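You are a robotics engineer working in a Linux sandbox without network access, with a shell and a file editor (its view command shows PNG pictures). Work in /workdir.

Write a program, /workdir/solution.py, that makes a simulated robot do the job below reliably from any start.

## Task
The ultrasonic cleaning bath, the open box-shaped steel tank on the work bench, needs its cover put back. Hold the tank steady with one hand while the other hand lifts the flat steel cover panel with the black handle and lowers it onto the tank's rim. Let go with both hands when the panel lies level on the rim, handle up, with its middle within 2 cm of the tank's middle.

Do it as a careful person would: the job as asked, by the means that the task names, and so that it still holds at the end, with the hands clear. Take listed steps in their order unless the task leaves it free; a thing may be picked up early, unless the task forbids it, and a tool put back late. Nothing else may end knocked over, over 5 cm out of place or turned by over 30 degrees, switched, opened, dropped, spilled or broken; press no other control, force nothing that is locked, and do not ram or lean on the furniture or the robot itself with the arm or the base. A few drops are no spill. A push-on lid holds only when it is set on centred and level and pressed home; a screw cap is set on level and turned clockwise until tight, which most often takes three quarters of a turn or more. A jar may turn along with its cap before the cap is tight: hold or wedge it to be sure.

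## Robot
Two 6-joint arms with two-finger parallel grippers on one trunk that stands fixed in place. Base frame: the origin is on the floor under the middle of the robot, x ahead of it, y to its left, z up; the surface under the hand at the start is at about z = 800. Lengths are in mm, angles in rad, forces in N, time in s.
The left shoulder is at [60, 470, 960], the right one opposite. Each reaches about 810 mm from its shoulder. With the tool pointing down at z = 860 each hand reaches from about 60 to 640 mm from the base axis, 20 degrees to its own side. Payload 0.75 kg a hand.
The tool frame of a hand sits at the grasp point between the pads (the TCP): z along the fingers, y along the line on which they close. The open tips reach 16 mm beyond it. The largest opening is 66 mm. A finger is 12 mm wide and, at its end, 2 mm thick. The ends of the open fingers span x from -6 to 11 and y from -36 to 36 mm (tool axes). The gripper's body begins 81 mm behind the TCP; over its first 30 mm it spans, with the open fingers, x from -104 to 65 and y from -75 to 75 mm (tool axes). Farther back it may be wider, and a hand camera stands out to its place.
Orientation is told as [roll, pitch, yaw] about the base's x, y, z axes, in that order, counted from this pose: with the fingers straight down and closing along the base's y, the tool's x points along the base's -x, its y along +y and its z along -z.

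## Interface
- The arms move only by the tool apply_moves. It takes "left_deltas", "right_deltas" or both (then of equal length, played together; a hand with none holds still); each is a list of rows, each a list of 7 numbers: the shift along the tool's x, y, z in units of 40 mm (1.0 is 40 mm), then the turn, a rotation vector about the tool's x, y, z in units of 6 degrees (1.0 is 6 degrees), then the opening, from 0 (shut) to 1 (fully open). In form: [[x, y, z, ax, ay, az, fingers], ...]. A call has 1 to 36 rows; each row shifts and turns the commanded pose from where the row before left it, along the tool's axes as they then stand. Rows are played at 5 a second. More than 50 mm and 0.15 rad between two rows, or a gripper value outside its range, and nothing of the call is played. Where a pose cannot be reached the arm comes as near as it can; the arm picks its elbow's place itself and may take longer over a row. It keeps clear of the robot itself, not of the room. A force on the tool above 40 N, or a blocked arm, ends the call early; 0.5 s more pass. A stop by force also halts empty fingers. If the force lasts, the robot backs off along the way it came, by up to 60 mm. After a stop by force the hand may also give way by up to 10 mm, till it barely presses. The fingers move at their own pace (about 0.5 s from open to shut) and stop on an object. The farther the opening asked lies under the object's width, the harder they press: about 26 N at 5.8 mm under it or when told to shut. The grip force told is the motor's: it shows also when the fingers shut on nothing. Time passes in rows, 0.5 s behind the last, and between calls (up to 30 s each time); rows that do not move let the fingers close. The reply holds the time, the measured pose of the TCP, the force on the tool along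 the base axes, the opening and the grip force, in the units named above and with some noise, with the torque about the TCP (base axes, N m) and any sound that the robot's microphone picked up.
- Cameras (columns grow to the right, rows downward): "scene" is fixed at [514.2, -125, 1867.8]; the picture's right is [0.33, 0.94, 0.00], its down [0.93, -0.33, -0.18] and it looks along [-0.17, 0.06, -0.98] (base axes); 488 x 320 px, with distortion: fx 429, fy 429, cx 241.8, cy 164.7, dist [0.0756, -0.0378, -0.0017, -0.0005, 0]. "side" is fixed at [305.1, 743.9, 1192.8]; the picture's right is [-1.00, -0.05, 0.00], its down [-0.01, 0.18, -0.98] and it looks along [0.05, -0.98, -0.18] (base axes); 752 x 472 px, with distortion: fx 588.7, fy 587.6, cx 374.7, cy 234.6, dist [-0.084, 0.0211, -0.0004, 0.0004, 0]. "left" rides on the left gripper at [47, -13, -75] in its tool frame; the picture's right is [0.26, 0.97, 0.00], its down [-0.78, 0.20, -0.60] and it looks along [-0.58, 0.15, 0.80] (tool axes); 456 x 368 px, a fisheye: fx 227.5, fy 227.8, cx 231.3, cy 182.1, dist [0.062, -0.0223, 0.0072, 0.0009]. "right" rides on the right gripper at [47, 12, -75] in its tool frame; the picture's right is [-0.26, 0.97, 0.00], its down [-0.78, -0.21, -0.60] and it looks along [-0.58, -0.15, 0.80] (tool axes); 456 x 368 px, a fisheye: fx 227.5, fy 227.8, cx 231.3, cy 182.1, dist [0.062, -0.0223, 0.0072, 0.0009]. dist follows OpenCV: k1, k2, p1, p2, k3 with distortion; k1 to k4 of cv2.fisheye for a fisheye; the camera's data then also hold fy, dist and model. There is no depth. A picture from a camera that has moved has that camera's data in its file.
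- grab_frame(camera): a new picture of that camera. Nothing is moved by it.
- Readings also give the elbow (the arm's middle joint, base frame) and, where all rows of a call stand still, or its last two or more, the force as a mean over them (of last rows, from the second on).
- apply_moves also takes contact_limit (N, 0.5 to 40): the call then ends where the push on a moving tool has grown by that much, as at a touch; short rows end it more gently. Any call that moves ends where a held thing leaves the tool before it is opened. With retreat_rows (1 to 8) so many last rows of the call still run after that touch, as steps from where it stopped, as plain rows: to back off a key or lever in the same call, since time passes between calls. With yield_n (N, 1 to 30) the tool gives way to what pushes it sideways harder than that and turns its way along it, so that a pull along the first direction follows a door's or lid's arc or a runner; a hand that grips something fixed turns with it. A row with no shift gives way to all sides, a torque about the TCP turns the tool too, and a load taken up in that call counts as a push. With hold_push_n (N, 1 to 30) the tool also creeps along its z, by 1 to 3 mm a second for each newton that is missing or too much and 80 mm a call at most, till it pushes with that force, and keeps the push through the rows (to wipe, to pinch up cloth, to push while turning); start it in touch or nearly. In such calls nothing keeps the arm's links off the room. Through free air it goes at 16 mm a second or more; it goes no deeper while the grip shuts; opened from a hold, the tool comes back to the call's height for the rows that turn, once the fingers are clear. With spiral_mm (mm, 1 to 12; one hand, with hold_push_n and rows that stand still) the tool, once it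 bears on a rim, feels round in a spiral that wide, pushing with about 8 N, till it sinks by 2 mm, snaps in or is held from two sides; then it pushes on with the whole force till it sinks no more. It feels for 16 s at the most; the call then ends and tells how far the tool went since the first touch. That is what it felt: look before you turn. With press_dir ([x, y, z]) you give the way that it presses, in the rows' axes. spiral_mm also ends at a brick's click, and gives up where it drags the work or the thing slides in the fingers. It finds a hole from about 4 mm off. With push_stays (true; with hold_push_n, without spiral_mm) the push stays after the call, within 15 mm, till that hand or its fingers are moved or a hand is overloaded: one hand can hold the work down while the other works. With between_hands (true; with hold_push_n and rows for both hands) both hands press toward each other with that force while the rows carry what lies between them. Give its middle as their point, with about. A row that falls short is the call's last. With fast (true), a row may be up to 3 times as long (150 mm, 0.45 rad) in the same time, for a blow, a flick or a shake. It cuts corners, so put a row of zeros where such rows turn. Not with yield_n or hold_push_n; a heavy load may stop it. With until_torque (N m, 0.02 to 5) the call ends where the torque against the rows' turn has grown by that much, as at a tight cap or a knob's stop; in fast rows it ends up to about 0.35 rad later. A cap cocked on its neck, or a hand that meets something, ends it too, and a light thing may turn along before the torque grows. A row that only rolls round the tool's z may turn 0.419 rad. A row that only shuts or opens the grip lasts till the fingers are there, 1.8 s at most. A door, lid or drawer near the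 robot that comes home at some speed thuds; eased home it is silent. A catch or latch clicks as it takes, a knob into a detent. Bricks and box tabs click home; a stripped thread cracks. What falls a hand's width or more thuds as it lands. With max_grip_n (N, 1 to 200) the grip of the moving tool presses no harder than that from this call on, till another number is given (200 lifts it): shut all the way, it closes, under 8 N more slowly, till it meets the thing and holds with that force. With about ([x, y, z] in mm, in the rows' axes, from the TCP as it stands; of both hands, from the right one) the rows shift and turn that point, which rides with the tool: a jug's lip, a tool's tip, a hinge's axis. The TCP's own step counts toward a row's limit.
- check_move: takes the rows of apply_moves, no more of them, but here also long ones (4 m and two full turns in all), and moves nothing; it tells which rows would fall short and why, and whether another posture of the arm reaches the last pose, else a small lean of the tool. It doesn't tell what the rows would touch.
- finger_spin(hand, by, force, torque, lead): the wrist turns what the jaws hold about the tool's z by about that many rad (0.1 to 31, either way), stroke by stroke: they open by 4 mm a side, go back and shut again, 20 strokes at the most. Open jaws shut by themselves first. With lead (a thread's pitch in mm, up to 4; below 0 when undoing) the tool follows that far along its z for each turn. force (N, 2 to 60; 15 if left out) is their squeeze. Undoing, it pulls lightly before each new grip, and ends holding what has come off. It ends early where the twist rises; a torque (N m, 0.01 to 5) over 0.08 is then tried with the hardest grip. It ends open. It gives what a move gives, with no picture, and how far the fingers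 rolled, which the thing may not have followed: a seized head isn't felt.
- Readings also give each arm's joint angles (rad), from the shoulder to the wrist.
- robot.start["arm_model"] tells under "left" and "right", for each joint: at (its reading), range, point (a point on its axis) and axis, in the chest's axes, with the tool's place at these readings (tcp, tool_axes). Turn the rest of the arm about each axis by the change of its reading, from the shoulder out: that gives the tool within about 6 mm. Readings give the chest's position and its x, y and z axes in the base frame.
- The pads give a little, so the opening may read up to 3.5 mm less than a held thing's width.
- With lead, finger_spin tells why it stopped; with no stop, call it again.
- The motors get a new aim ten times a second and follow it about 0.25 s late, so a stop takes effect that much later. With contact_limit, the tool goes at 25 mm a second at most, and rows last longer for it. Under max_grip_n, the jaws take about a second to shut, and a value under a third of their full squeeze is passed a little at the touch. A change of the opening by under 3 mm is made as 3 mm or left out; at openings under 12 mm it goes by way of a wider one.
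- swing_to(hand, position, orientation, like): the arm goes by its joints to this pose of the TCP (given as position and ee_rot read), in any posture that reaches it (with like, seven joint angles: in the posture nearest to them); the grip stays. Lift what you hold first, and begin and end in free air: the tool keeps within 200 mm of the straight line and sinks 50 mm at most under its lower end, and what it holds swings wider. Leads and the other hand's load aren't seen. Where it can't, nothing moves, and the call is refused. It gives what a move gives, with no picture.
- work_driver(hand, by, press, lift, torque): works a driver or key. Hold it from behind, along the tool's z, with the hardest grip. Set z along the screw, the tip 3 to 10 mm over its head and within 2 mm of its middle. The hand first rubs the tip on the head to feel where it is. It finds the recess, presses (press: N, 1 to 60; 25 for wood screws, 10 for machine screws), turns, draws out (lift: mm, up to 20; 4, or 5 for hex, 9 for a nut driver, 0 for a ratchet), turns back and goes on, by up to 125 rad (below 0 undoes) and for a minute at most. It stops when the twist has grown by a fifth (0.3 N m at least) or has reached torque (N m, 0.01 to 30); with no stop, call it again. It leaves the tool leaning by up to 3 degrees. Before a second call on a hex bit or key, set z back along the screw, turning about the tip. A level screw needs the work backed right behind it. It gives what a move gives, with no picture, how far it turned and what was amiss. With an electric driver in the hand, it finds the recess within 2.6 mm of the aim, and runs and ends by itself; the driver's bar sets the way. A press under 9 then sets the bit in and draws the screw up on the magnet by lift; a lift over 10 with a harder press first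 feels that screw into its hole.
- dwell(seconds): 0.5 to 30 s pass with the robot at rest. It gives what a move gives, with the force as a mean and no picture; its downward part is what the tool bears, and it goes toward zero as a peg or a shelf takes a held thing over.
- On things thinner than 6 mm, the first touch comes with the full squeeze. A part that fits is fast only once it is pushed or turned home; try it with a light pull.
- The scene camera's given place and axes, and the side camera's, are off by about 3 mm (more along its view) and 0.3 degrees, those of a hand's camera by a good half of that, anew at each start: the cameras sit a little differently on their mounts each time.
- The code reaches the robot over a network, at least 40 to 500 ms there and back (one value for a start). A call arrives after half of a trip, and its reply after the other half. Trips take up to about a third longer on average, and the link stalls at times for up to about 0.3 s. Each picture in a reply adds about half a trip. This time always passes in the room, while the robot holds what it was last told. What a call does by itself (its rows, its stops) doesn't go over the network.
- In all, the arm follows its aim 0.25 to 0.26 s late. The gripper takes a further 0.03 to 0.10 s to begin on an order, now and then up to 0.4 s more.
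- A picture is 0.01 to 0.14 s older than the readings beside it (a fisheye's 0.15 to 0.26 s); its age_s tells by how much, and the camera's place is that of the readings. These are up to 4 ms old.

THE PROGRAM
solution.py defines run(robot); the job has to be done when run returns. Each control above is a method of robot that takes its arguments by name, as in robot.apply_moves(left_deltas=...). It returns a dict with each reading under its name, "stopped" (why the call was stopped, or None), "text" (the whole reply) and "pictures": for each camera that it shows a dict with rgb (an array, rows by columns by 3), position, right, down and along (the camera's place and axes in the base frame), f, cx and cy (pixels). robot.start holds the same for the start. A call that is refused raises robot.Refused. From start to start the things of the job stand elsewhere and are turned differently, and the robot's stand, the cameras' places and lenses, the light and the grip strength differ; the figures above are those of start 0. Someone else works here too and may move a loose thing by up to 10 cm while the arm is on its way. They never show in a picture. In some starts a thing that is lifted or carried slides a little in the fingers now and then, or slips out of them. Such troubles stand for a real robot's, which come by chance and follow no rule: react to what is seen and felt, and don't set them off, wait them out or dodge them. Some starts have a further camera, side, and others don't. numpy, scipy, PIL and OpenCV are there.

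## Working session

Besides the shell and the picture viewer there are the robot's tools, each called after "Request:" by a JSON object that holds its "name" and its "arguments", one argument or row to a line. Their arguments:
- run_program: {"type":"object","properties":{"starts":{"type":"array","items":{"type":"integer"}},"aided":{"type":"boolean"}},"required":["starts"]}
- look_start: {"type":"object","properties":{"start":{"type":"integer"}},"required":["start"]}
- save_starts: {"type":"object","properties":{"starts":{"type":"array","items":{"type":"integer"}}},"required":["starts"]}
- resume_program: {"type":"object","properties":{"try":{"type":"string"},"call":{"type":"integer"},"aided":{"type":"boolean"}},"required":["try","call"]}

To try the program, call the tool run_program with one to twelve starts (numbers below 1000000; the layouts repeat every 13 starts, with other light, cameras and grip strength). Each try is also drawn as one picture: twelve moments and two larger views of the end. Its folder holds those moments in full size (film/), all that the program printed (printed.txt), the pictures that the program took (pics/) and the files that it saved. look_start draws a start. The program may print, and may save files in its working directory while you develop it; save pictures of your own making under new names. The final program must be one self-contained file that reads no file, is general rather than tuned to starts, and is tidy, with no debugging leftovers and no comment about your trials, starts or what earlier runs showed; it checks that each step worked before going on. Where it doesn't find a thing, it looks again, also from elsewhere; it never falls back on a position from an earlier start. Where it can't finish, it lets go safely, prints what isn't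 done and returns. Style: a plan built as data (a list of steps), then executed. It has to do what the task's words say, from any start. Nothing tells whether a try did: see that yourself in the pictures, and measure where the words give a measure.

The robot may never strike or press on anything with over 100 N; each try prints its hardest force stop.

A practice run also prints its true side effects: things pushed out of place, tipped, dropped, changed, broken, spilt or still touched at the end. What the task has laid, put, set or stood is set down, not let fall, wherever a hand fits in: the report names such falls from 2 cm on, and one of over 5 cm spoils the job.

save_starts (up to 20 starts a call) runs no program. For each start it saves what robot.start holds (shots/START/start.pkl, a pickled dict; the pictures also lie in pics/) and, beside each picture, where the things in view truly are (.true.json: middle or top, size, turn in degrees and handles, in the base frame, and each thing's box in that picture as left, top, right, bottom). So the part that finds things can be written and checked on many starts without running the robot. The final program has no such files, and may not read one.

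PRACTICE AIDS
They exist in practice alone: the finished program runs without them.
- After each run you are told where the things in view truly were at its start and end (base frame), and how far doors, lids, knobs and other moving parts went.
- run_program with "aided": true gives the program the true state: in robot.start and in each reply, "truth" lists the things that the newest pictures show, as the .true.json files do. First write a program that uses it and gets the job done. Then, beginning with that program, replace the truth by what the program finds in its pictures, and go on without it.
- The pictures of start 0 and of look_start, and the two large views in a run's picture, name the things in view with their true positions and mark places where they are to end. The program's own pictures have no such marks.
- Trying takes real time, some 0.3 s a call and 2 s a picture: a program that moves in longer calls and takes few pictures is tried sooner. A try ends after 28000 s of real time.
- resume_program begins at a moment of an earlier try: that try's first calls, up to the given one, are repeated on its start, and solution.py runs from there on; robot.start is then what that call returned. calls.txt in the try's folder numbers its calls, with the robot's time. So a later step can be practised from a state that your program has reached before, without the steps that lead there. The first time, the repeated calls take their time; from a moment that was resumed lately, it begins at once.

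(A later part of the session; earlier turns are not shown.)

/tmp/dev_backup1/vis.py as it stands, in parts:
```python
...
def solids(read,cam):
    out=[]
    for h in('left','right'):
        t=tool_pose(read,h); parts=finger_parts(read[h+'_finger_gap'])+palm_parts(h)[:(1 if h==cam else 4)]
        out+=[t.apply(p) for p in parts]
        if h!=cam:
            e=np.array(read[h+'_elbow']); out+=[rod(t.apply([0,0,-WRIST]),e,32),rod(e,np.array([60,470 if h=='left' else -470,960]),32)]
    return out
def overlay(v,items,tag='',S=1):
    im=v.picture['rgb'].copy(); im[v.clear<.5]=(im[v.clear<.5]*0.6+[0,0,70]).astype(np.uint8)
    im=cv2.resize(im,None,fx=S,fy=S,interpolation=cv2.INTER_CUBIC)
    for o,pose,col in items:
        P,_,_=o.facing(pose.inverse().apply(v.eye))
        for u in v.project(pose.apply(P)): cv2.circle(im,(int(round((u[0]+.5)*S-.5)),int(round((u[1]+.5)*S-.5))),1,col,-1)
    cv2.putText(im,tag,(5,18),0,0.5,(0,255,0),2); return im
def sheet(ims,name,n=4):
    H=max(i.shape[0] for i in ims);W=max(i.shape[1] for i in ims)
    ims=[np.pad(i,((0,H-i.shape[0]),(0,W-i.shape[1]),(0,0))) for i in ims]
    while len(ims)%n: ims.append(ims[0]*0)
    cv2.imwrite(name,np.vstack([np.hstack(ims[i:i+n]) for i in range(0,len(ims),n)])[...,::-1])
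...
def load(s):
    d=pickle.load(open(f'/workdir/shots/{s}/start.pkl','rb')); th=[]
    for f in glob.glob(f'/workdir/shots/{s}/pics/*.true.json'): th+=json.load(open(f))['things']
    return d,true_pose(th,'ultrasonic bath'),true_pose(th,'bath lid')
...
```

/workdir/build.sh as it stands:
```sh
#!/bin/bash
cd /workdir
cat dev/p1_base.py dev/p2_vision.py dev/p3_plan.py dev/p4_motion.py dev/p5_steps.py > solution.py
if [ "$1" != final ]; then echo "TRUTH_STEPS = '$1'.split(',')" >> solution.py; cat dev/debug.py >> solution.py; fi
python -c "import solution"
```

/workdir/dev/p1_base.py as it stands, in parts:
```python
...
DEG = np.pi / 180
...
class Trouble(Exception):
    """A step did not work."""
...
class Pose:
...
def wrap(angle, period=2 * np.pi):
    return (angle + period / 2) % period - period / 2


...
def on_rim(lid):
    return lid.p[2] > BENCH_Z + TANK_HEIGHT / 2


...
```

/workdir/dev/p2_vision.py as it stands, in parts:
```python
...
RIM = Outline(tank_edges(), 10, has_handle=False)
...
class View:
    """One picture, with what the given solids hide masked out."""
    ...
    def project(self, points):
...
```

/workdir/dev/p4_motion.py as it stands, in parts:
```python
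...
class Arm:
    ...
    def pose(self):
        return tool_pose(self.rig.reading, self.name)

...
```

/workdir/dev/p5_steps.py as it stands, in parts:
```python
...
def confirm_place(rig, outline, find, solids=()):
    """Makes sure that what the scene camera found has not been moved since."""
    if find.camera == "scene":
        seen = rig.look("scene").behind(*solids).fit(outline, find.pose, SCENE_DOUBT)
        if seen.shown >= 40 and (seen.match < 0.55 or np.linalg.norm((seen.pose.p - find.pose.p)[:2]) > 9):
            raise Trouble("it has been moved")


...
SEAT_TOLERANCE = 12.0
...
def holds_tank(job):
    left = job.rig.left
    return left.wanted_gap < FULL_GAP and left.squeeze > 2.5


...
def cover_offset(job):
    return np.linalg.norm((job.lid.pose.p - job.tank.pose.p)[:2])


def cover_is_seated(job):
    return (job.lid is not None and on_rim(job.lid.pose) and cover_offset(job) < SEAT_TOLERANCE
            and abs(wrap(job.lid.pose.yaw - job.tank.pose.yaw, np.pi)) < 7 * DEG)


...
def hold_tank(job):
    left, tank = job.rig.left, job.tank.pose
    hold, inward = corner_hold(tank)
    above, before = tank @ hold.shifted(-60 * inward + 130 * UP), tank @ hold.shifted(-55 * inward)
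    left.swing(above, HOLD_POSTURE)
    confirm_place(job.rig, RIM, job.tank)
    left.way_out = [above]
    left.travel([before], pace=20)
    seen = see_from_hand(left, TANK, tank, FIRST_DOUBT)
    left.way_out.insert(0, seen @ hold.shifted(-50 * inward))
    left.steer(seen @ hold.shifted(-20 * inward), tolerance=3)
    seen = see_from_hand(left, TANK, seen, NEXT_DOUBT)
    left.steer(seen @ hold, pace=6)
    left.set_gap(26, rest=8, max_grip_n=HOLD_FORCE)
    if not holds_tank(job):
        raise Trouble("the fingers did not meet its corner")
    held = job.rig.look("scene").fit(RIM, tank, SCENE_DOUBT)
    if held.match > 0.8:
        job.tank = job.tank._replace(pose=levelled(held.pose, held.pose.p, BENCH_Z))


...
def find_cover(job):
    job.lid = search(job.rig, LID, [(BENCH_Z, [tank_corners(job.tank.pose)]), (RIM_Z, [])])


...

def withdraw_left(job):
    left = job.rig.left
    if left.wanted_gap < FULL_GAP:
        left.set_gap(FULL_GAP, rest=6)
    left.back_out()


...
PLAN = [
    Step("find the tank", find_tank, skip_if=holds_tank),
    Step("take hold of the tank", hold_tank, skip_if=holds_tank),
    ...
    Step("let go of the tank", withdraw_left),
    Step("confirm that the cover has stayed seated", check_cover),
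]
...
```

```bash
cd /workdir && python - <<'EOF'
p='dev/p5_steps.py'; s=open(p).read()
s=s.replace('''def cover_is_seated(job):
    return (job.lid is not None and on_rim(job.lid.pose) and cover_offset(job) < SEAT_TOLERANCE
            and abs(wrap(job.lid.pose.yaw - job.tank.pose.yaw, np.pi)) < 7 * DEG)
''','''def tank_is_covered(job):
    return job.lid is not None and on_rim(job.lid.pose)


def cover_is_seated(job):
    return (tank_is_covered(job) and cover_offset(job) < SEAT_TOLERANCE
            and abs(wrap(job.lid.pose.yaw - job.tank.pose.yaw, np.pi)) < 7 * DEG)
''')
s=s.replace('''    confirm_place(job.rig, RIM, job.tank)
''','''    if not tank_is_covered(job):
        confirm_place(job.rig, RIM, job.tank)
''')
s=s.replace('''def withdraw_left(job):''','''def check_result(job):
    find_cover(job)
    if not tank_is_covered(job) or cover_offset(job) > SEAT_TOLERANCE + 4:
        raise Trouble("it has shifted")


def withdraw_left(job):''')
s=s.replace('''stayed seated", check_cover)''','''stayed seated", check_result)''')
s=s.replace('''find_tank, skip_if=holds_tank)''','''find_tank, skip_if=lambda job: holds_tank(job) or tank_is_covered(job))''')
open(p,'w').write(s)
EOF
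./build.sh hover
```

```text
(no output)
```

Request:
{"name": "run_program", "arguments": {
  "starts": [0,3,9,12],
  "aided": true
}}

```text
start 0: the program ran to its end; ended at 165 s after 124 calls; force stops 0; side effects: none; picture: runs/008_start0/film.png
truly, at the start (base frame, mm): ultrasonic bath middle [448.0, 100.0, 890.0], turned 90.0 degrees; bath lid middle [359.0, -299.0, 816.0], turned 88.0 degrees; air duster trigger key middle [300.0, -500.0, 969.0], slid to -0.0 (shut 0.0, open 2.0); ultrasonic bath timer knob middle [544.0, 134.0, 832.0], turned to 0.0 degrees (shut 0.0, open 270.0); air duster middle [342.0, -500.0, 883.0], turned 90.0 degrees; badge blank middle [520.0, -370.0, 803.0], turned -90.0 degrees; macro pad c key middle [516.0, 297.0, 820.0], slid to -0.0 (shut 0.0, open 4.0); macro pad b key middle [516.0, 321.0, 820.0], slid to -0.0 (shut 0.0, open 4.0); macro pad middle [540.0, 300.0, 810.0], turned -90.0 degrees; macro pad a key middle [516.0, 345.0, 820.0], slid to -0.0 (shut 0.0, open 4.0)
truly, at the end (base frame, mm): ultrasonic bath middle [449.0, 99.0, 890.0], turned 90.0 degrees; bath lid middle [449.0, 102.0, 996.0], turned 91.0 degrees; air duster trigger key middle [300.0, -500.0, 969.0], slid to -0.0 (shut 0.0, open 2.0); air duster middle [342.0, -500.0, 883.0], turned 90.0 degrees; macro pad d key middle [516.0, 273.0, 820.0], slid to -0.0 (shut 0.0, open 4.0); macro pad c key middle [516.0, 297.0, 820.0], slid to -0.0 (shut 0.0, open 4.0); macro pad power switch middle [520.0, 248.0, 818.0], turned to -0.0 degrees (shut 0.0, open 24.0); macro pad b key middle [516.0, 321.0, 820.0], slid to -0.0 (shut 0.0, open 4.0); macro pad a key middle [516.0, 345.0, 820.0], slid to -0.0 (shut 0.0,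 open 4.0); macro pad middle [540.0, 300.0, 810.0], turned -90.0 degrees; ultrasonic bath timer knob middle [546.0, 132.0, 832.0], turned to 0.0 degrees (shut 0.0, open 270.0); battery tester test key middle [528.0, 432.0, 822.0], slid to -0.0 (shut 0.0, open 2.0); battery tester middle [550.0, 450.0, 814.0], turned -90.0 degrees; key switch middle [650.0, 250.0, 810.0], turned -90.0 degrees; key switch middle [650.0, 290.0, 810.0], turned -90.0 degrees; switch tray middle [650.0, 290.0, 806.0], turned -90.0 degrees
truly, parts that move: air duster trigger key slides from 0 (shut) to 2 (open) mm: -0 at the start, -0 to -0 on the way, -0 at the end; ultrasonic bath timer knob turns from 0 (shut) to 270 (open) degrees: 0 at the start, 0 to 0 on the way, 0 at the end; macro pad c key slides from 0 (shut) to 4 (open) mm: -0 at the start, -0 to -0 on the way, -0 at the end; macro pad b key slides from 0 (shut) to 4 (open) mm: -0 at the start, -0 to -0 on the way, -0 at the end; macro pad a key slides from 0 (shut) to 4 (open) mm: -0 at the start, -0 to -0 on the way, -0 at the end; battery tester test key slides from 0 (shut) to 2 (open) mm: -0 at the start, -0 to -0 on the way, -0 at the end; macro pad d key slides from 0 (shut) to 4 (open) mm: -0 at the start, -0 to -0 on the way, -0 at the end; macro pad power switch turns from 0 (shut) to 24 (open) degrees: -0 at the start, -0 to -0 on the way, -0 at the end
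Could not confirm that the cover is seated: it lies askew, 71 mm off the tank's middle.
Done: the cover lies on the rim, 3 mm from the tank's middle.

start 3: the program ran to its end; ended at 206 s after 124 calls; force stops 0; side effects: none; picture: runs/008_start3/film.png
truly, at the start (base frame, mm): ultrasonic bath middle [448.0, 150.0, 890.0], turned 90.0 degrees; bath lid middle [397.0, -91.0, 816.0], turned -3.0 degrees; air duster trigger key middle [300.0, -450.0, 969.0], slid to -0.0 (shut 0.0, open 2.0); macro pad middle [540.0, 350.0, 810.0], turned -90.0 degrees; air duster middle [342.0, -450.0, 883.0], turned 90.0 degrees
truly, at the end (base frame, mm): ultrasonic bath middle [448.0, 150.0, 890.0], turned 90.0 degrees; bath lid middle [450.0, 152.0, 996.0], turned 90.0 degrees; air duster trigger key middle [300.0, -450.0, 969.0], slid to -0.0 (shut 0.0, open 2.0); air duster middle [342.0, -450.0, 883.0], turned 90.0 degrees; macro pad c key middle [516.0, 347.0, 820.0], slid to -0.0 (shut 0.0, open 4.0); macro pad d key middle [516.0, 323.0, 820.0], slid to -0.0 (shut 0.0, open 4.0); macro pad b key middle [516.0, 371.0, 820.0], slid to -0.0 (shut 0.0, open 4.0); macro pad a key middle [516.0, 395.0, 820.0], slid to -0.0 (shut 0.0, open 4.0); macro pad power switch middle [519.0, 298.0, 818.0], turned to -0.0 degrees (shut 0.0, open 24.0); macro pad middle [540.0, 350.0, 810.0], turned -90.0 degrees; key switch middle [650.0, 340.0, 810.0], turned -90.0 degrees; key switch middle [650.0, 300.0, 810.0], turned -90.0 degrees; key switch middle [650.0, 380.0, 810.0], turned -90.0 degrees; switch tray middle [650.0, 340.0, 806.0], turned -90.0 degrees
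truly, parts that move: air duster trigger key slides from 0 (shut) to 2 (open) mm: -0 at the start, -0 to -0 on the way, -0 at the end; macro pad c key slides from 0 (shut) to 4 (open) mm: -0 at the start, -0 to -0 on the way, -0 at the end; macro pad d key slides from 0 (shut) to 4 (open) mm: -0 at the start, -0 to -0 on the way, -0 at the end; macro pad b key slides from 0 (shut) to 4 (open) mm: -0 at the start, -0 to -0 on the way, -0 at the end; macro pad a key slides from 0 (shut) to 4 (open) mm: -0 at the start, -0 to -0 on the way, -0 at the end; macro pad power switch turns from 0 (shut) to 24 (open) degrees: -0 at the start, -0 to -0 on the way, -0 at the end; battery tester test key slides from 0 (shut) to 2 (open) mm: -0 at the start, -0 to -0 on the way, -0 at the end; label printer print key slides from 0 (shut) to 2 (open) mm: -0 at the start, -0 to -0 on the way, -0 at the end
Could not confirm that the cover is seated: it lies askew, 35 mm off the tank's middle.
Done: the cover lies on the rim, 5 mm from the tank's middle.

start 9: the program ran to its end; ended at 435 s after 303 calls; force stops 0; side effects: none; picture: runs/008_start9/film.png
truly, at the start (base frame, mm): ultrasonic bath middle [448.0, 150.0, 890.0], turned 90.0 degrees; bath lid middle [473.0, -96.0, 816.0], turned 6.0 degrees; air duster trigger key middle [300.0, -450.0, 969.0], slid to -0.0 (shut 0.0, open 2.0); ultrasonic bath timer knob middle [544.0, 184.0, 832.0], turned to 0.0 degrees (shut 0.0, open 270.0); macro pad c key middle [516.0, 347.0, 820.0], slid to -0.0 (shut 0.0, open 4.0); air duster middle [343.0, -450.0, 883.0], turned 90.0 degrees; macro pad b key middle [516.0, 371.0, 820.0], slid to -0.0 (shut 0.0, open 4.0); macro pad a key middle [516.0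, 395.0, 820.0], slid to -0.0 (shut 0.0, open 4.0)
truly, at the end (base frame, mm): ultrasonic bath middle [449.0, 150.0, 890.0], turned 90.0 degrees; bath lid middle [423.0, 131.0, 996.0], turned 92.0 degrees; air duster trigger key middle [300.0, -450.0, 969.0], slid to -0.0 (shut 0.0, open 2.0); air duster middle [343.0, -450.0, 883.0], turned 90.0 degrees; macro pad d key middle [516.0, 323.0, 820.0], slid to -0.0 (shut 0.0, open 4.0); macro pad c key middle [516.0, 347.0, 820.0], slid to -0.0 (shut 0.0, open 4.0); macro pad b key middle [516.0, 371.0, 820.0], slid to -0.0 (shut 0.0, open 4.0); macro pad power switch middle [519.0, 298.0, 818.0], turned to -0.0 degrees (shut 0.0, open 24.0); macro pad a key middle [516.0, 395.0, 820.0], slid to -0.0 (shut 0.0, open 4.0); macro pad middle [540.0, 350.0, 810.0], turned -90.0 degrees; ultrasonic bath timer knob middle [546.0, 183.0, 832.0], turned to 0.0 degrees (shut 0.0, open 270.0); battery tester test key middle [528.0, 482.0, 822.0], slid to -0.0 (shut 0.0, open 2.0); battery tester middle [550.0, 500.0, 814.0], turned -90.0 degrees; key switch middle [650.0, 300.0, 810.0], turned -90.0 degrees; key switch middle [650.0, 340.0, 810.0], turned -90.0 degrees; key switch middle [650.0, 380.0, 810.0], turned -90.0 degrees
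truly, parts that move: air duster trigger key slides from 0 (shut) to 2 (open) mm: -0 at the start, -0 to -0 on the way, -0 at the end; ultrasonic bath timer knob turns from 0 (shut) to 270 (open) degrees: 0 at the start, 0 to 0 on the way, 0 at the end; macro pad c key slides from 0 (shut) to 4 (open) mm: -0 at the start, -0 to -0 on the way, -0 at the end; macro pad b key slides from 0 (shut) to 4 (open) mm: -0 at the start, -0 to -0 on the way, -0 at the end; macro pad a key slides from 0 (shut) to 4 (open) mm: -0 at the start, -0 to -0 on the way, -0 at the end; battery tester test key slides from 0 (shut) to 2 (open) mm: -0 at the start, -0 to -0 on the way, -0 at the end; macro pad d key slides from 0 (shut) to 4 (open) mm: -0 at the start, -0 to -0 on the way, -0 at the end; macro pad power switch turns from 0 (shut) to 24 (open) degrees: -0 at the start, -0 to -0 on the way, -0 at the end
Could not confirm that the cover is seated: it lies askew, 18 mm off the tank's middle.
Could not reach the cover's handle: the hand's camera does not show it where it should be.
Could not reach the cover's handle: the hand's camera does not show it where it should be.
Could not reach the cover's handle: the hand's camera does not show it where it should be.
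Could not reach the cover's handle: the hand's camera does not show it where it should be.
Could not reach the cover's handle: the hand's camera does not show it where it should be.
Could not lift the cover: it did not come up high enough.
Could not reach the cover's handle: the hand's camera does not show it where it should be.
Not done: reach the cover's handle; grip the handle; lift the cover; carry the cover over the tank; lower the cover onto the rim; let go of the cover; confirm that the cover is seated; let go of the tank; confirm that the cover has stayed seated.

start 12: the program ran to its end; ended at 164 s after 95 calls; force stops 0; side effects: none; picture: runs/008_start12/film.png
truly, at the start (base frame, mm): ultrasonic bath middle [448.0, 100.0, 890.0], turned 90.0 degrees; bath lid middle [360.0, -302.0, 816.0], turned -71.0 degrees; ultrasonic bath timer knob middle [544.0, 134.0, 832.0], turned to 0.0 degrees (shut 0.0, open 270.0); air duster trigger key middle [300.0, -500.0, 969.0], slid to -0.0 (shut 0.0, open 2.0); macro pad d key middle [516.0, 273.0, 820.0], slid to -0.0 (shut 0.0, open 4.0); air duster middle [343.0, -500.0, 883.0], turned 90.0 degrees
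truly, at the end (base frame, mm): ultrasonic bath middle [448.0, 100.0, 890.0], turned 90.0 degrees; bath lid middle [450.0, 108.0, 996.0], turned 89.0 degrees; air duster trigger key middle [300.0, -500.0, 969.0], slid to -0.0 (shut 0.0, open 2.0); air duster middle [343.0, -500.0, 883.0], turned 90.0 degrees; macro pad c key middle [516.0, 297.0, 820.0], slid to -0.0 (shut 0.0, open 4.0); macro pad d key middle [516.0, 273.0, 820.0], slid to -0.0 (shut 0.0, open 4.0); macro pad b key middle [516.0, 321.0, 820.0], slid to -0.0 (shut 0.0, open 4.0); macro pad a key middle [516.0, 345.0, 820.0], slid to -0.0 (shut 0.0, open 4.0); macro pad power switch middle [519.0, 248.0, 818.0], turned to -0.0 degrees (shut 0.0, open 24.0); macro pad middle [540.0, 300.0, 810.0], turned -90.0 degrees; ultrasonic bath timer knob middle [545.0, 133.0, 832.0], turned to 0.0 degrees (shut 0.0, open 270.0); key switch middle [650.0, 290.0, 810.0], turned -90.0 degrees; key switch middle [650.0, 250.0, 810.0], turned -90.0 degrees; key switch middle [650.0, 330.0, 810.0], turned -90.0 degrees; switch tray middle [650.0, 290.0, 806.0], turned -90.0 degrees
truly, parts that move: ultrasonic bath timer knob turns from 0 (shut) to 270 (open) degrees: 0 at the start, 0 to 0 on the way, 0 at the end; air duster trigger key slides from 0 (shut) to 2 (open) mm: -0 at the start, -0 to -0 on the way, -0 at the end; macro pad d key slides from 0 (shut) to 4 (open) mm: -0 at the start, -0 to -0 on the way, -0 at the end; battery tester test key slides from 0 (shut) to 2 (open) mm: -0 at the start, -0 to -0 on the way, -0 at the end; macro pad c key slides from 0 (shut) to 4 (open) mm: -0 at the start, -0 to -0 on the way, -0 at the end; macro pad b key slides from 0 (shut) to 4 (open) mm: -0 at the start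, -0 to -0 on the way, -0 at the end; macro pad a key slides from 0 (shut) to 4 (open) mm: -0 at the start, -0 to -0 on the way, -0 at the end; macro pad power switch turns from 0 (shut) to 24 (open) degrees: -0 at the start, -0 to -0 on the way, -0 at the end
Could not lift the cover: the right arm stopped (stopped in row 4 (right hand): the held thing left the tool; the commanded pose is now the measured one).
Done: the cover lies on the rim, 9 mm from the tank's middle.
```

```bash
cd /workdir && awk '/STEP carry_cover/{f=1} f' runs/008_start9/trace.txt | cut -c1-175 | grep -v "look.*scene" | head -75
```

```text
STEP carry_cover
  carry_cove r t63 n31 p[ 423.1  105.5 1061.2] lag[ 1. -0. 16.] [ 1.5 -0.6 -0.2] F[-16.  -17.7  -6.9] |25| sp558 g7.2/32.9 L37.8/7.3 
    look 13 right TRUE lid [418.0, 134.0, 1042.0] y92 t3 z1020  tank [449.0, 150.0, 890.0] y90 t0 z800
    fit 13 right LID p[ 425.3  122.9 1031.2] y90.2 up[0.7 1.3] d[ 0.7  0.4 -0.3] m0.95 n41 h1.00 M65
  carry_cove r t65 n5 p[ 439.5  128.4 1035.2] lag[ 0.6  2.4 18.3] [ 1.6 -1.  -0.3] F[-15.1 -19.4  -3.5] |25| sp572 g7.2/33.0 L37.8/6.7 
  carry_cove r t67 n2 p[ 440.7  130.8 1038.2] lag[-1.   2.3 17.7] [ 1.6 -0.9 -0.1] F[-16.8 -22.2  -6.1] |29| sp574 g7.2/32.5 L37.8/6.6 
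    look 14 right TRUE lid [436.0, 159.0, 1019.0] y92 t2 z998  tank [449.0, 150.0, 890.0] y90 t0 z800
    fit 14 right LID p[ 443.1  149.3 1009. ] y90.2 up[-0.2 -0. ] d[-0.5  0.4  0.4] m0.85 n39 h1.00 M59
    look 16 left TRUE lid [436.0, 159.0, 1019.0] y92 t2 z999  tank [449.0, 150.0, 890.0] y90 t0 z800
  AT carry_cover [ 443.1  149.3 1009. ] 90.2 [-0.2 -0. ] seat [441.8 148.9 980. ] 89.9
STEP lower_cover
  lower_cove r t70 n7 p[ 440.3  132.6 1014.8] lag[-0.6  0.5 11.4] [ 0.9 -1.  -0.1] F[5.4 6.  5.7] |10| sp567 g7.2/33.1 L37.8/6.4 
  lower_cove r t71 n2 p[ 440.9  133.1 1014. ] lag[-1.2  0.   7.2] [ 0.5 -0.5 -0.1] F[8.  8.6 7.2] |14| sp567 g7.2/32.9 L37.8/6.3 
  lower_cove r t72 n2 p[ 441.4  133.5 1013.8] lag[-1.7 -0.4  2.4] [-0.1 -0.2 -0. ] F[11.6 12.3 10.3] |20| sp565 g7.2/33.0 L37.8/6.8 
  lower_cove r t74 n2 p[ 441.7  134.  1013.7] lag[-2.  -0.9 -2.5] [-0.4  0.  -0. ] F[10.9 11.9 11.2] |20| sp565 g7.2/33.1 L37.8/6.4 
  lower_cove r t75 n2 p[ 441.8  133.9 1013.6] lag[-2.1 -0.8 -7.4] [-0.9  0.3  0.1] F[10.3 12.2 12.2] |20| sp564 g7.2/33.0 L37.8/6.5 
  lower_cove r t76 n2 p[ 441.9  133.8 1013.5] lag[ -2.2  -0.7 -12.3] [-1.2  0.6 -0. ] F[10.4 10.  14. ] |20| sp563 g7.2/33.8 L37.8/6.6 
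  lower_cove r t78 n4 p[ 441.9  133.7 1013.5] lag[0.  0.1 0. ] [-0.2  0.  -0.1] F[7.2 8.4 8.7] |14| sp563 g7.2/33.4 L37.8/6.3 
  AT lower_cover [445.  153.7 985.4] 90.3 [-1.6 -3. ] seat [441.8 148.9 980. ] 89.9
STEP withdraw_right
  withdraw_r r t80 n4 p[ 442.4  133.4 1014.5] lag[-0.5  0.4 -1. ] [-0.4 -0.1  0.1] F[ 0.   0.4 -0.7] |1| sp562 g36.0/0.1 L37.8/6.4 
  withdraw_r r t82 n3 p[ 441.6  133.3 1014.2] lag[-3.7  0.4  7.5] [ 0.1 -0.6  0.4] F[-0.2 -1.3  2.2] |3| sp563 g35.6/0.1 L37.8/6.4 
  withdraw_r r t83 n3 p[ 440.5  133.3 1014.3] lag[-5.7  0.4 15.9] [ 0.7 -0.9  0.4] F[15.5 16.8  5.3] |23| sp563 g35.6/0.0 L37.8/6.1 
  withdraw_r r t84 n3 p[ 437.9  133.7 1014.5] lag[-5.2  0.  24.1] [ 1.4 -1.2  0.3] F[16.  17.9  1.1] |24| sp562 g36.0/0.1 L37.8/6.4 
  withdraw_r r t86 n3 p[ 436.4  134.3 1014.6] lag[-3.2 -1.  32.2] [ 2.1 -1.4  0.1] F[ 9.8 13.4 -1.8] |17| sp562 g36.4/0.0 L37.8/6.3 
  withdraw_r r t87 n4 p[ 435.8  133.8 1018. ] lag[-3.6 -1.7 39.8] [ 2.7 -1.9 -0.2] F[10.8 11.9 -4.3] |17| sp562 g44.3/0.2 L37.8/6.3 
  withdraw_r r t88 n2 p[ 435.5  134.1 1020.8] lag[-3.  -2.4 37. ] [ 2.7 -1.9 -0.5] F[15.  17.3 -1.4] |23| sp561 g44.3/0.0 L37.8/6.6 
  withdraw_r r t90 n2 p[ 435.8  133.4 1020.3] lag[-3.1 -2.3 37.5] [ 2.5 -1.8 -0.5] F[18.1 20.2 -1.1] |27| sp560 g44.3/0.0 L37.8/6.1 
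  withdraw_r r t91 n2 p[ 435.7  133.4 1020.5] lag[-3.  -2.2 37.3] [ 2.2 -1.7 -0.5] F[17.2 18.4 -1.6] |25| sp560 g44.3/0.0 L37.8/5.9 
  withdraw_r r t92 n4 p[ 431.2  132.8 1026.5] lag[-3.7 -2.1 42.1] [ 3.  -2.1  0.1] F[ 0.5  0.5 -7.9] |8| sp560 g52.2/0.0 L37.8/6.5 
  withdraw_r r t94 n2 p[ 428.7  134.8 1032.4] lag[-1.4 -3.9 36.2] [ 2.5 -1.8 -0.2] F[15.5 20.1 -0.8] |25| sp560 g52.2/0.1 L37.8/6.6 
  withdraw_r r t95 n2 p[ 429.3  133.5 1032.1] lag[-0.6 -4.2 36.4] [ 2.3 -1.5 -0.3] F[13.8 18.4 -2.2] |23| sp559 g52.2/0.1 L37.8/6.7 
  withdraw_r r t96 n2 p[ 429.3  132.4 1031.6] lag[ 0.  -3.3 36.9] [ 2.6 -1.5 -0.5] F[-2.7 -3.  -6.8] |8| sp560 g52.2/0.1 L37.8/6.4 
  withdraw_r r t98 n8 p[ 382.6   67.2 1111. ] lag[-4.7 -5.9 26.9] [ 1.8 -1.3 -0.3] F[10.7 16.3  0.6] |20| sp513 g60.5/0.0 L37.8/6.5 
  withdraw_r r t101 n0 p[ 204.2 -519.8 1148.1] lag[-4.2 -0.2  1.9] [-0.2 -0.4 -0.6] F[ 8.4 -1.1  7.6] |11| sp418 g60.5/0.0 L37.8/5.9 
  withdraw_r r t104 n4 p[ 203.7 -519.9 1147.9] lag[-3.7 -0.1  2.1] [-0.2 -0.5 -0.4] F[1.5 0.3 1.8] |2| sp417 g65.9/0.0 L37.8/5.7 
STEP check_cover
    fit 17 scene LID p[427.3 158.7 980.9] y92.1 up[-0. -0.] d[-0.7  1.7  0.9] m0.93 n165 h1.00 M170
    fit 17 scene LID p[427.1 160.  979.5] y92.0 up[ 0. -0.] d[  2.1 -12.   -0.5] m0.92 n165 h1.00 M167
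Could not confirm that the cover is seated: it lies askew, 18 mm off the tank's middle.
STEP withdraw_right
STEP find_cover
    fit 18 scene LID p[427.3 158.4 981. ] y92.2 up[-0. -0.] d[-0.7  4.4  1. ] m0.92 n165 h1.00 M168
    fit 18 scene LID p[428.  140.2 980.3] y92.3 up[0. 0.] d[-0.   1.2  0.3] m0.68 n167 h0.81 M129
    fit 18 scene LID p[427.1 159.8 979.7] y92.1 up[ 0. -0.] d[ 2.1 -9.2 -0.3] m0.92 n165 h1.00 M167
STEP reach_handle
    grip cost 6.4 lean 49 roll -36 off -18 gap 25 yaw 92 seat [441.8 148.9 980. ]
  reach_hand r t111 n0 p[ 374.8   48.6 1098.7] lag[ 0.3  2.8 11.3] [ 1.5 -0.8 -0.1] F[ -9.6 -13.1  -3.6] |17| sp508 g65.9/0.1 L37.8/6.2 
    fit 19 scene LID p[427.3 158.4 980.8] y92.2 up[-0. -0.] d[-0.  -0.1  0.8] m0.93 n141 h1.00 M150
  reach_hand r t113 n5 p[ 414.1  109.8 1078.9] lag[-0.2  0.1 10.6] [ 0.9 -0.5 -0. ] F[-13.8 -20.4  -7.3] |26| sp561 g38.9/0.0 L37.8/6.5 
    fit 20 scene LID p[427.4 158.6 980.5] y92.3 up[-0. -0.] d[0.1 0.2 0.5] m0.87 n106 h1.00 M112
    look 21 right TRUE lid [433.0, 163.0, 996.0] y92 t0 z980  tank [449.0, 150.0, 890.0] y90 t0 z800
    fit 21 right LID p[437.3 152.6 985.9] y90.8 up[-3.1 -0.4] d[ 9.9 -5.8  5.9] m0.72 n92 h0.71 M83
  reach_hand r t116 n6 p[ 420.5  133.1 1044.4] lag[-1.   1.1  6.6] [ 0.9 -0.4  0.1] F[ 0.2 -0.1  5.5] |6| sp562 g38.9/0.0 L37.8/6.0 
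  reach_hand r t118 n2 p[ 420.1  134.  1039.4] lag[-1.4  1.1  7.6] [ 0.9 -0.2  0.2] F[3.6 3.6 6.4] |8| sp560 g38.9/0.0 L37.8/6.2 
    look 22 right TRUE lid [433.0, 163.0, 996.0] y92 t0 z980  tank [449.0, 150.0, 890.0] y90 t0 z800
    fit 22 right LID p[438.4 150.7 983.3] y90.5 up[-2.6  0.4] d[ 1.1 -1.8 -2.6] m0.66 n85 h0.69 M72
  reach_hand r t119 n3 p[ 418.9  134.5 1030.9] lag[ 0.8 -0.4  6.9] [ 0.6 -0.3 -0.1] F[1.7 3.7 6.2] |7| sp560 g24.8/0.0 L37.8/5.8 
  reach_hand r t121 n5 p[ 429.9  132.  1011.8] lag[ 2.1  0.5 12.8] [ 1.4 -0.8 -0.1] F[-13.8 -19.   -2. ] |24| sp560 g24.8/0.1 L37.8/6.4 
  reach_hand r t122 n3 p[ 432.   132.6 1016.3] lag[ 1.2  0.9 14.2] [ 1.6 -0.8 -0.4] F[-14.2 -18.6  -2.7] |24| sp561 g24.8/0.1 L37.8/6.4 
    look 23 right TRUE lid [433.0, 163.0, 996.0] y92 t0 z980  tank [449.0, 150.0, 890.0] y90 t0 z800
    fit 23 right LID p[438.9 150.  982.4] y90.7 up[-2.1  1. ] d[ 0.5 -0.7 -0.8] m0.48 n83 h0.47 M50
    look 24 right TRUE lid [433.0, 163.0, 996.0] y92 t0 z980  tank [449.0, 150.0, 890.0] y90 t0 z800
    fit 24 right LID p[438.9 150.9 982.4] y90.7 up[-1.2  0.4] d[ 0.4  0.2 -0.9] m0.51 n84 h0.47 M53
Could not reach the cover's handle: the hand's camera does not show it where it should be.
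STEP withdraw_right
  withdraw_r r t125 n3 p[ 431.5  133.2 1016.6] lag[-1.7  0.6 20.5] [ 1.6 -1.  -0.1] F[ -7.7 -12.7  -4.4] |15| sp562 g24.8/0.0 L37.8/6.0 
  withdraw_r r t126 n3 p[ 429.7  133.9 1016.8] lag[-2.7 -0.3 26.5] [ 2.1 -1.3 -0. ] F[-5.5 -9.  -5.9] |12| sp562 g24.8/0.1 L37.8/6.1 
  withdraw_r r t128 n3 p[ 428.7  134.1 1016.5] lag[-2.8 -1.4 32.8] [ 2.7 -1.4  0. ] F[14.8 19.6  2.9] |25| sp562 g24.8/0.0 L37.8/6.3 
  withdraw_r r t129 n2 p[ 427.8  134.  1012.4] lag[-1.5 -2.3 38.3] [ 2.9 -1.9  0.2] F[16.5 24.9  1.7] |30| sp560 g24.8/0.0 L37.8/6.1 
  withdraw_r r t130 n3 p[ 425.1  132.8 1019.3] lag[-2.6 -1.5 37.7] [ 2.8 -1.6 -0. ] F[17.4 24.2  0.5] |30| sp558 g33.1/0.1 L37.8/6.0 
  withdraw_r r t131 n2 p[ 424.3  132.3 1018.1] lag[-2.5 -0.5 38.9] [ 3.  -1.6 -0.2] F[-1.  -3.8 -8.6] |9| sp558 g33.1/0.2 L37.8/6.1 
  withdraw_r r t133 n2 p[ 423.2  133.  1018.9] lag[-1.4 -0.4 38.1] [ 3.1 -2.   0.1] F[-1.5 -2.7 -5.8] |7| sp558 g33.1/0.0 L37.8/6.1 
  withdraw_r r t134 n2 p[ 422.3  134.1 1020.4] lag[ 0.3 -1.4 36.7] [ 3.  -1.9 -0.2] F[-1.2  0.  -4.2] |4| sp558 g33.1/0.0 L37.8/6.6 
  withdraw_r r t135 n4 p[ 419.2  134.5 1024. ] lag[-2.8 -2.6 42.4] [ 3.2 -1.8  0. ] F[ 1.7  3.1 -7.9] |9| sp559 g41.0/0.0 L37.8/6.3 
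```

```bash
cd /workdir && cat dev/t4.py dev/t5.py; grep -E "AT |grip cost|look.*right|fit.*right" runs/008_start3/trace.txt | cut -c1-170
```

```text
exec(open('/workdir/dev/vis.py').read())
L=pickle.load(open(f'/workdir/runs/{sys.argv[1]}/log.pkl','rb')); ims=[]
for i in map(int,sys.argv[2:]):
    e=L[i]; v=View(e['pic'],solids(e['read'],e['cam'])+e['hiding']); items=[]
    for f in e['fits'][:1] if e['cam']=='scene' else e['fits']: items.append((globals()[f['outline']],Pose(*f['pose']),(0,255,0)))
    im=overlay(v,items,f"{i} {e['tag']}",S=1 if e['cam']!='scene' else 3)
    if e['cam']=='scene':
        c=Pose(*e['fits'][0]['pose']).p if e['fits'] else np.array([448,100,980.])
        u=np.clip((v.project(c)*3).astype(int),[300,250],np.array(im.shape[1::-1])-[300,250]); im=im[u[1]-250:u[1]+250,u[0]-300:u[0]+300].copy(); cv2.putText(im,f"{i} {e['tag']}",(5,18),0,0.5,(0,255,0),2)
    ims.append(im)
sheet(ims,'/workdir/pics/m.png',min(3,len(ims)))
exec(open('/workdir/dev/vis.py').read())
ims=[]
for a in sys.argv[1:]:
  run,idx=a.split(':'); L=pickle.load(open(glob.glob(f'/workdir/runs/{run}*/log.pkl')[0],'rb'))
  for i in map(int,idx.split(',')):
    e=L[i]; v=View(e['pic'],solids(e['read'],e['cam'])+e['hiding']); f=e['fits'][0]; o=globals()[f['outline']]
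    t=tool_pose(e['read'],e['cam'] if e['cam']!='scene' else 'right'); t0=time.time()
    s=v.fit(o,Pose(*f['guess']),f['doubt'],pivot=t.apply([0,0,-100]),trials=4000)
    print(run,i,rep(s,Pose(*f['pose'])),'old m',round(f['match'],2),f'{time.time()-t0:.2f}s')
    ims.append(overlay(v,[(o,s.pose,(0,255,0))],f"{run} {i} {e['tag']}"))
sheet(ims,'/workdir/pics/m.png',min(3,len(ims)))
    grip cost 11.3 lean 55 roll -21 off -12 gap 39 yaw -4 seat [447.5 114.2 980. ]
    look 8 right TRUE lid [397.0, -91.0, 816.0] y-3 t0 z800  tank [448.0, 150.0, 890.0] y90 t0 z800
    fit 8 right LID p[397.6 -80.5 804.6] y-3.1 up[-1.4 -1.5] d[2.1 4.9 4.6] m0.97 n94 h0.89 M112
    look 9 right TRUE lid [397.0, -91.0, 816.0] y-3 t0 z800  tank [448.0, 150.0, 890.0] y90 t0 z800
    fit 9 right LID p[395.2 -80.7 804.1] y-3.1 up[-1.2 -1.5] d[-2.5 -0.1 -0.5] m0.90 n97 h0.78 M102
    look 10 right TRUE lid [397.0, -91.0, 816.0] y-3 t0 z800  tank [448.0, 150.0, 890.0] y90 t0 z800
    fit 10 right LID p[394.6 -81.7 803.9] y-3.1 up[-1.  -1.2] d[-0.6 -1.  -0.2] m0.81 n88 h0.71 M86
    look 11 right TRUE lid [396.0, -102.0, 835.0] y-4 t0 z819  tank [448.0, 150.0, 890.0] y90 t0 z800
    fit 11 right LID p[393.3 -91.5 824. ] y-3.3 up[-1.2 -1.7] d[-0.5  0.3  0.7] m0.89 n44 h1.00 M68
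    look 12 right TRUE lid [396.0, -116.0, 1025.0] y-3 t5 z996  tank [448.0, 150.0, 890.0] y90 t0 z800
    fit 12 right LID p[ 392.3 -109.1 1015.7] y-3.1 up[1.7 2.5] d[-0.6  0.1  0.4] m1.00 n43 h1.00 M69
    look 13 right TRUE lid [434.0, 87.0, 1045.0] y90 t2 z1025  tank [448.0, 150.0, 890.0] y90 t0 z800
    fit 13 right LID p[ 428.5   87.9 1031.2] y89.7 up[1.1 1.4] d[ 0.2 -0.5 -0.4] m0.95 n41 h1.00 M64
    look 14 right TRUE lid [453.0, 112.0, 1021.0] y90 t0 z1005  tank [448.0, 150.0, 890.0] y90 t0 z800
    fit 14 right LID p[ 447.9  112.2 1006.5] y90.2 up[0.2 0.4] d[ 0.4 -0.4 -0.1] m0.98 n44 h1.00 M67
  AT carry_cover [ 447.9  112.2 1006.5] 90.2 [0.2 0.4] seat [447.5 114.2 980. ] 89.8
  AT lower_cover [451.4 116.6 981. ] 89.7 [-1.5 -2.4] seat [447.5 114.2 980. ] 89.8
    grip cost 8.8 lean 55 roll -30 off -18 gap 30 yaw 89 seat [447.7 154.2 980. ]
    look 21 right TRUE lid [456.0, 114.0, 996.0] y90 t0 z980  tank [448.0, 150.0, 890.0] y90 t0 z800
    fit 21 right LID p[451.3 116.5 981.2] y89.2 up[0.2 0.3] d[-4.3 -2.4  1.2] m0.76 n93 h0.68 M83
    look 22 right TRUE lid [456.0, 114.0, 996.0] y90 t0 z980  tank [448.0, 150.0, 890.0] y90 t0 z800
    fit 22 right LID p[450.8 116.5 981.3] y89.0 up[0.1 0.3] d[-0.6  0.1  0. ] m0.73 n91 h0.62 M81
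    look 23 right TRUE lid [456.0, 114.0, 996.0] y90 t0 z980  tank [448.0, 150.0, 890.0] y90 t0 z800
    fit 23 right LID p[450.5 116.8 981.4] y89.1 up[0.1 0.2] d[-0.3  0.3  0.2] m0.67 n86 h0.39 M61
    look 24 right TRUE lid [456.0, 114.0, 996.0] y90 t0 z980  tank [448.0, 150.0, 890.0] y90 t0 z800
    fit 24 right LID p[450.4 116.8 981.5] y89.2 up[0.1 0.2] d[-0.4  0.2  0.2] m0.66 n86 h0.41 M60
    look 25 right TRUE lid [460.0, 103.0, 1002.0] y90 t1 z985  tank [448.0, 150.0, 890.0] y90 t0 z800
    fit 25 right LID p[454.6 106.4 988. ] y89.1 up[-0.4  0.3] d[2.3 1.4 0.4] m0.90 n42 h1.00 M62
    look 26 right TRUE lid [456.0, 86.0, 1011.0] y90 t4 z985  tank [448.0, 150.0, 890.0] y90 t0 z800
    fit 26 right LID p[450.4  88.1 996.7] y89.7 up[2.5 3.1] d[-0.  -0.1  0.5] m0.93 n42 h1.00 M64
    look 27 right TRUE lid [432.0, 121.0, 1044.0] y90 t2 z1025  tank [448.0, 150.0, 890.0] y90 t0 z800
    fit 27 right LID p[ 427.1  122.6 1030.4] y89.7 up[0.7 1.5] d[ 0.  -0.5 -0.7] m0.98 n41 h1.00 M64
    look 28 right TRUE lid [450.0, 150.0, 1021.0] y90 t0 z1005  tank [448.0, 150.0, 890.0] y90 t0 z800
    fit 28 right LID p[ 444.6  151.8 1007.6] y89.5 up[0.2 0.4] d[-0.1 -0.2 -0. ] m1.00 n42 h1.00 M65
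  AT carry_cover [ 444.6  151.8 1007.6] 89.5 [0.2 0.4] seat [442.5 152.1 981.4] 89.6
  AT lower_cover [445.  155.7 981.7] 90.1 [-1.6 -2.2] seat [442.5 152.1 981.4] 89.6
```

```bash
cd /workdir && cat > dev/t4.py <<'EOF'
exec(open('/workdir/dev/vis.py').read())
ims=[]; RAW='raw' in sys.argv
for a in sys.argv[1:]:
  if ':' not in a: continue
  run,idx=a.split(':'); L=pickle.load(open(glob.glob(f'/workdir/runs/{run}/log.pkl')[0],'rb'))
  for i in map(int,idx.split(',')):
    e=L[i]; v=View(e['pic'],solids(e['read'],e['cam'])); items=[]
    best=max(e['fits'],key=lambda f:f['merit'],default=None)
    if best and not RAW: items.append((globals()[best['outline']],Pose(*best['pose']),(0,255,0)))
    if RAW: v.clear[:]=1
    im=overlay(v,items,f"{i} {e['tag']}",S=1 if e['cam']!='scene' or 'full' in sys.argv else 2)
    if e['cam']=='scene' and 'full' not in sys.argv:
        c=Pose(*best['pose']).p if best else np.array([448,100,980.])
        u=np.clip((v.project(c)*2).astype(int),[228,184],np.array(im.shape[1::-1])-[228,184]); im=im[u[1]-184:u[1]+184,u[0]-228:u[0]+228].copy(); cv2.putText(im,f"{i} {e['tag']}",(5,18),0,0.5,(0,255,0),2)
    ims.append(im)
sheet(ims,'/workdir/pics/m.png',min(3,len(ims)))
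EOF
python dev/t4.py 008_start9:21,22,23 008_start3:23 008_start9:15,16
```

```text
(no output)
```

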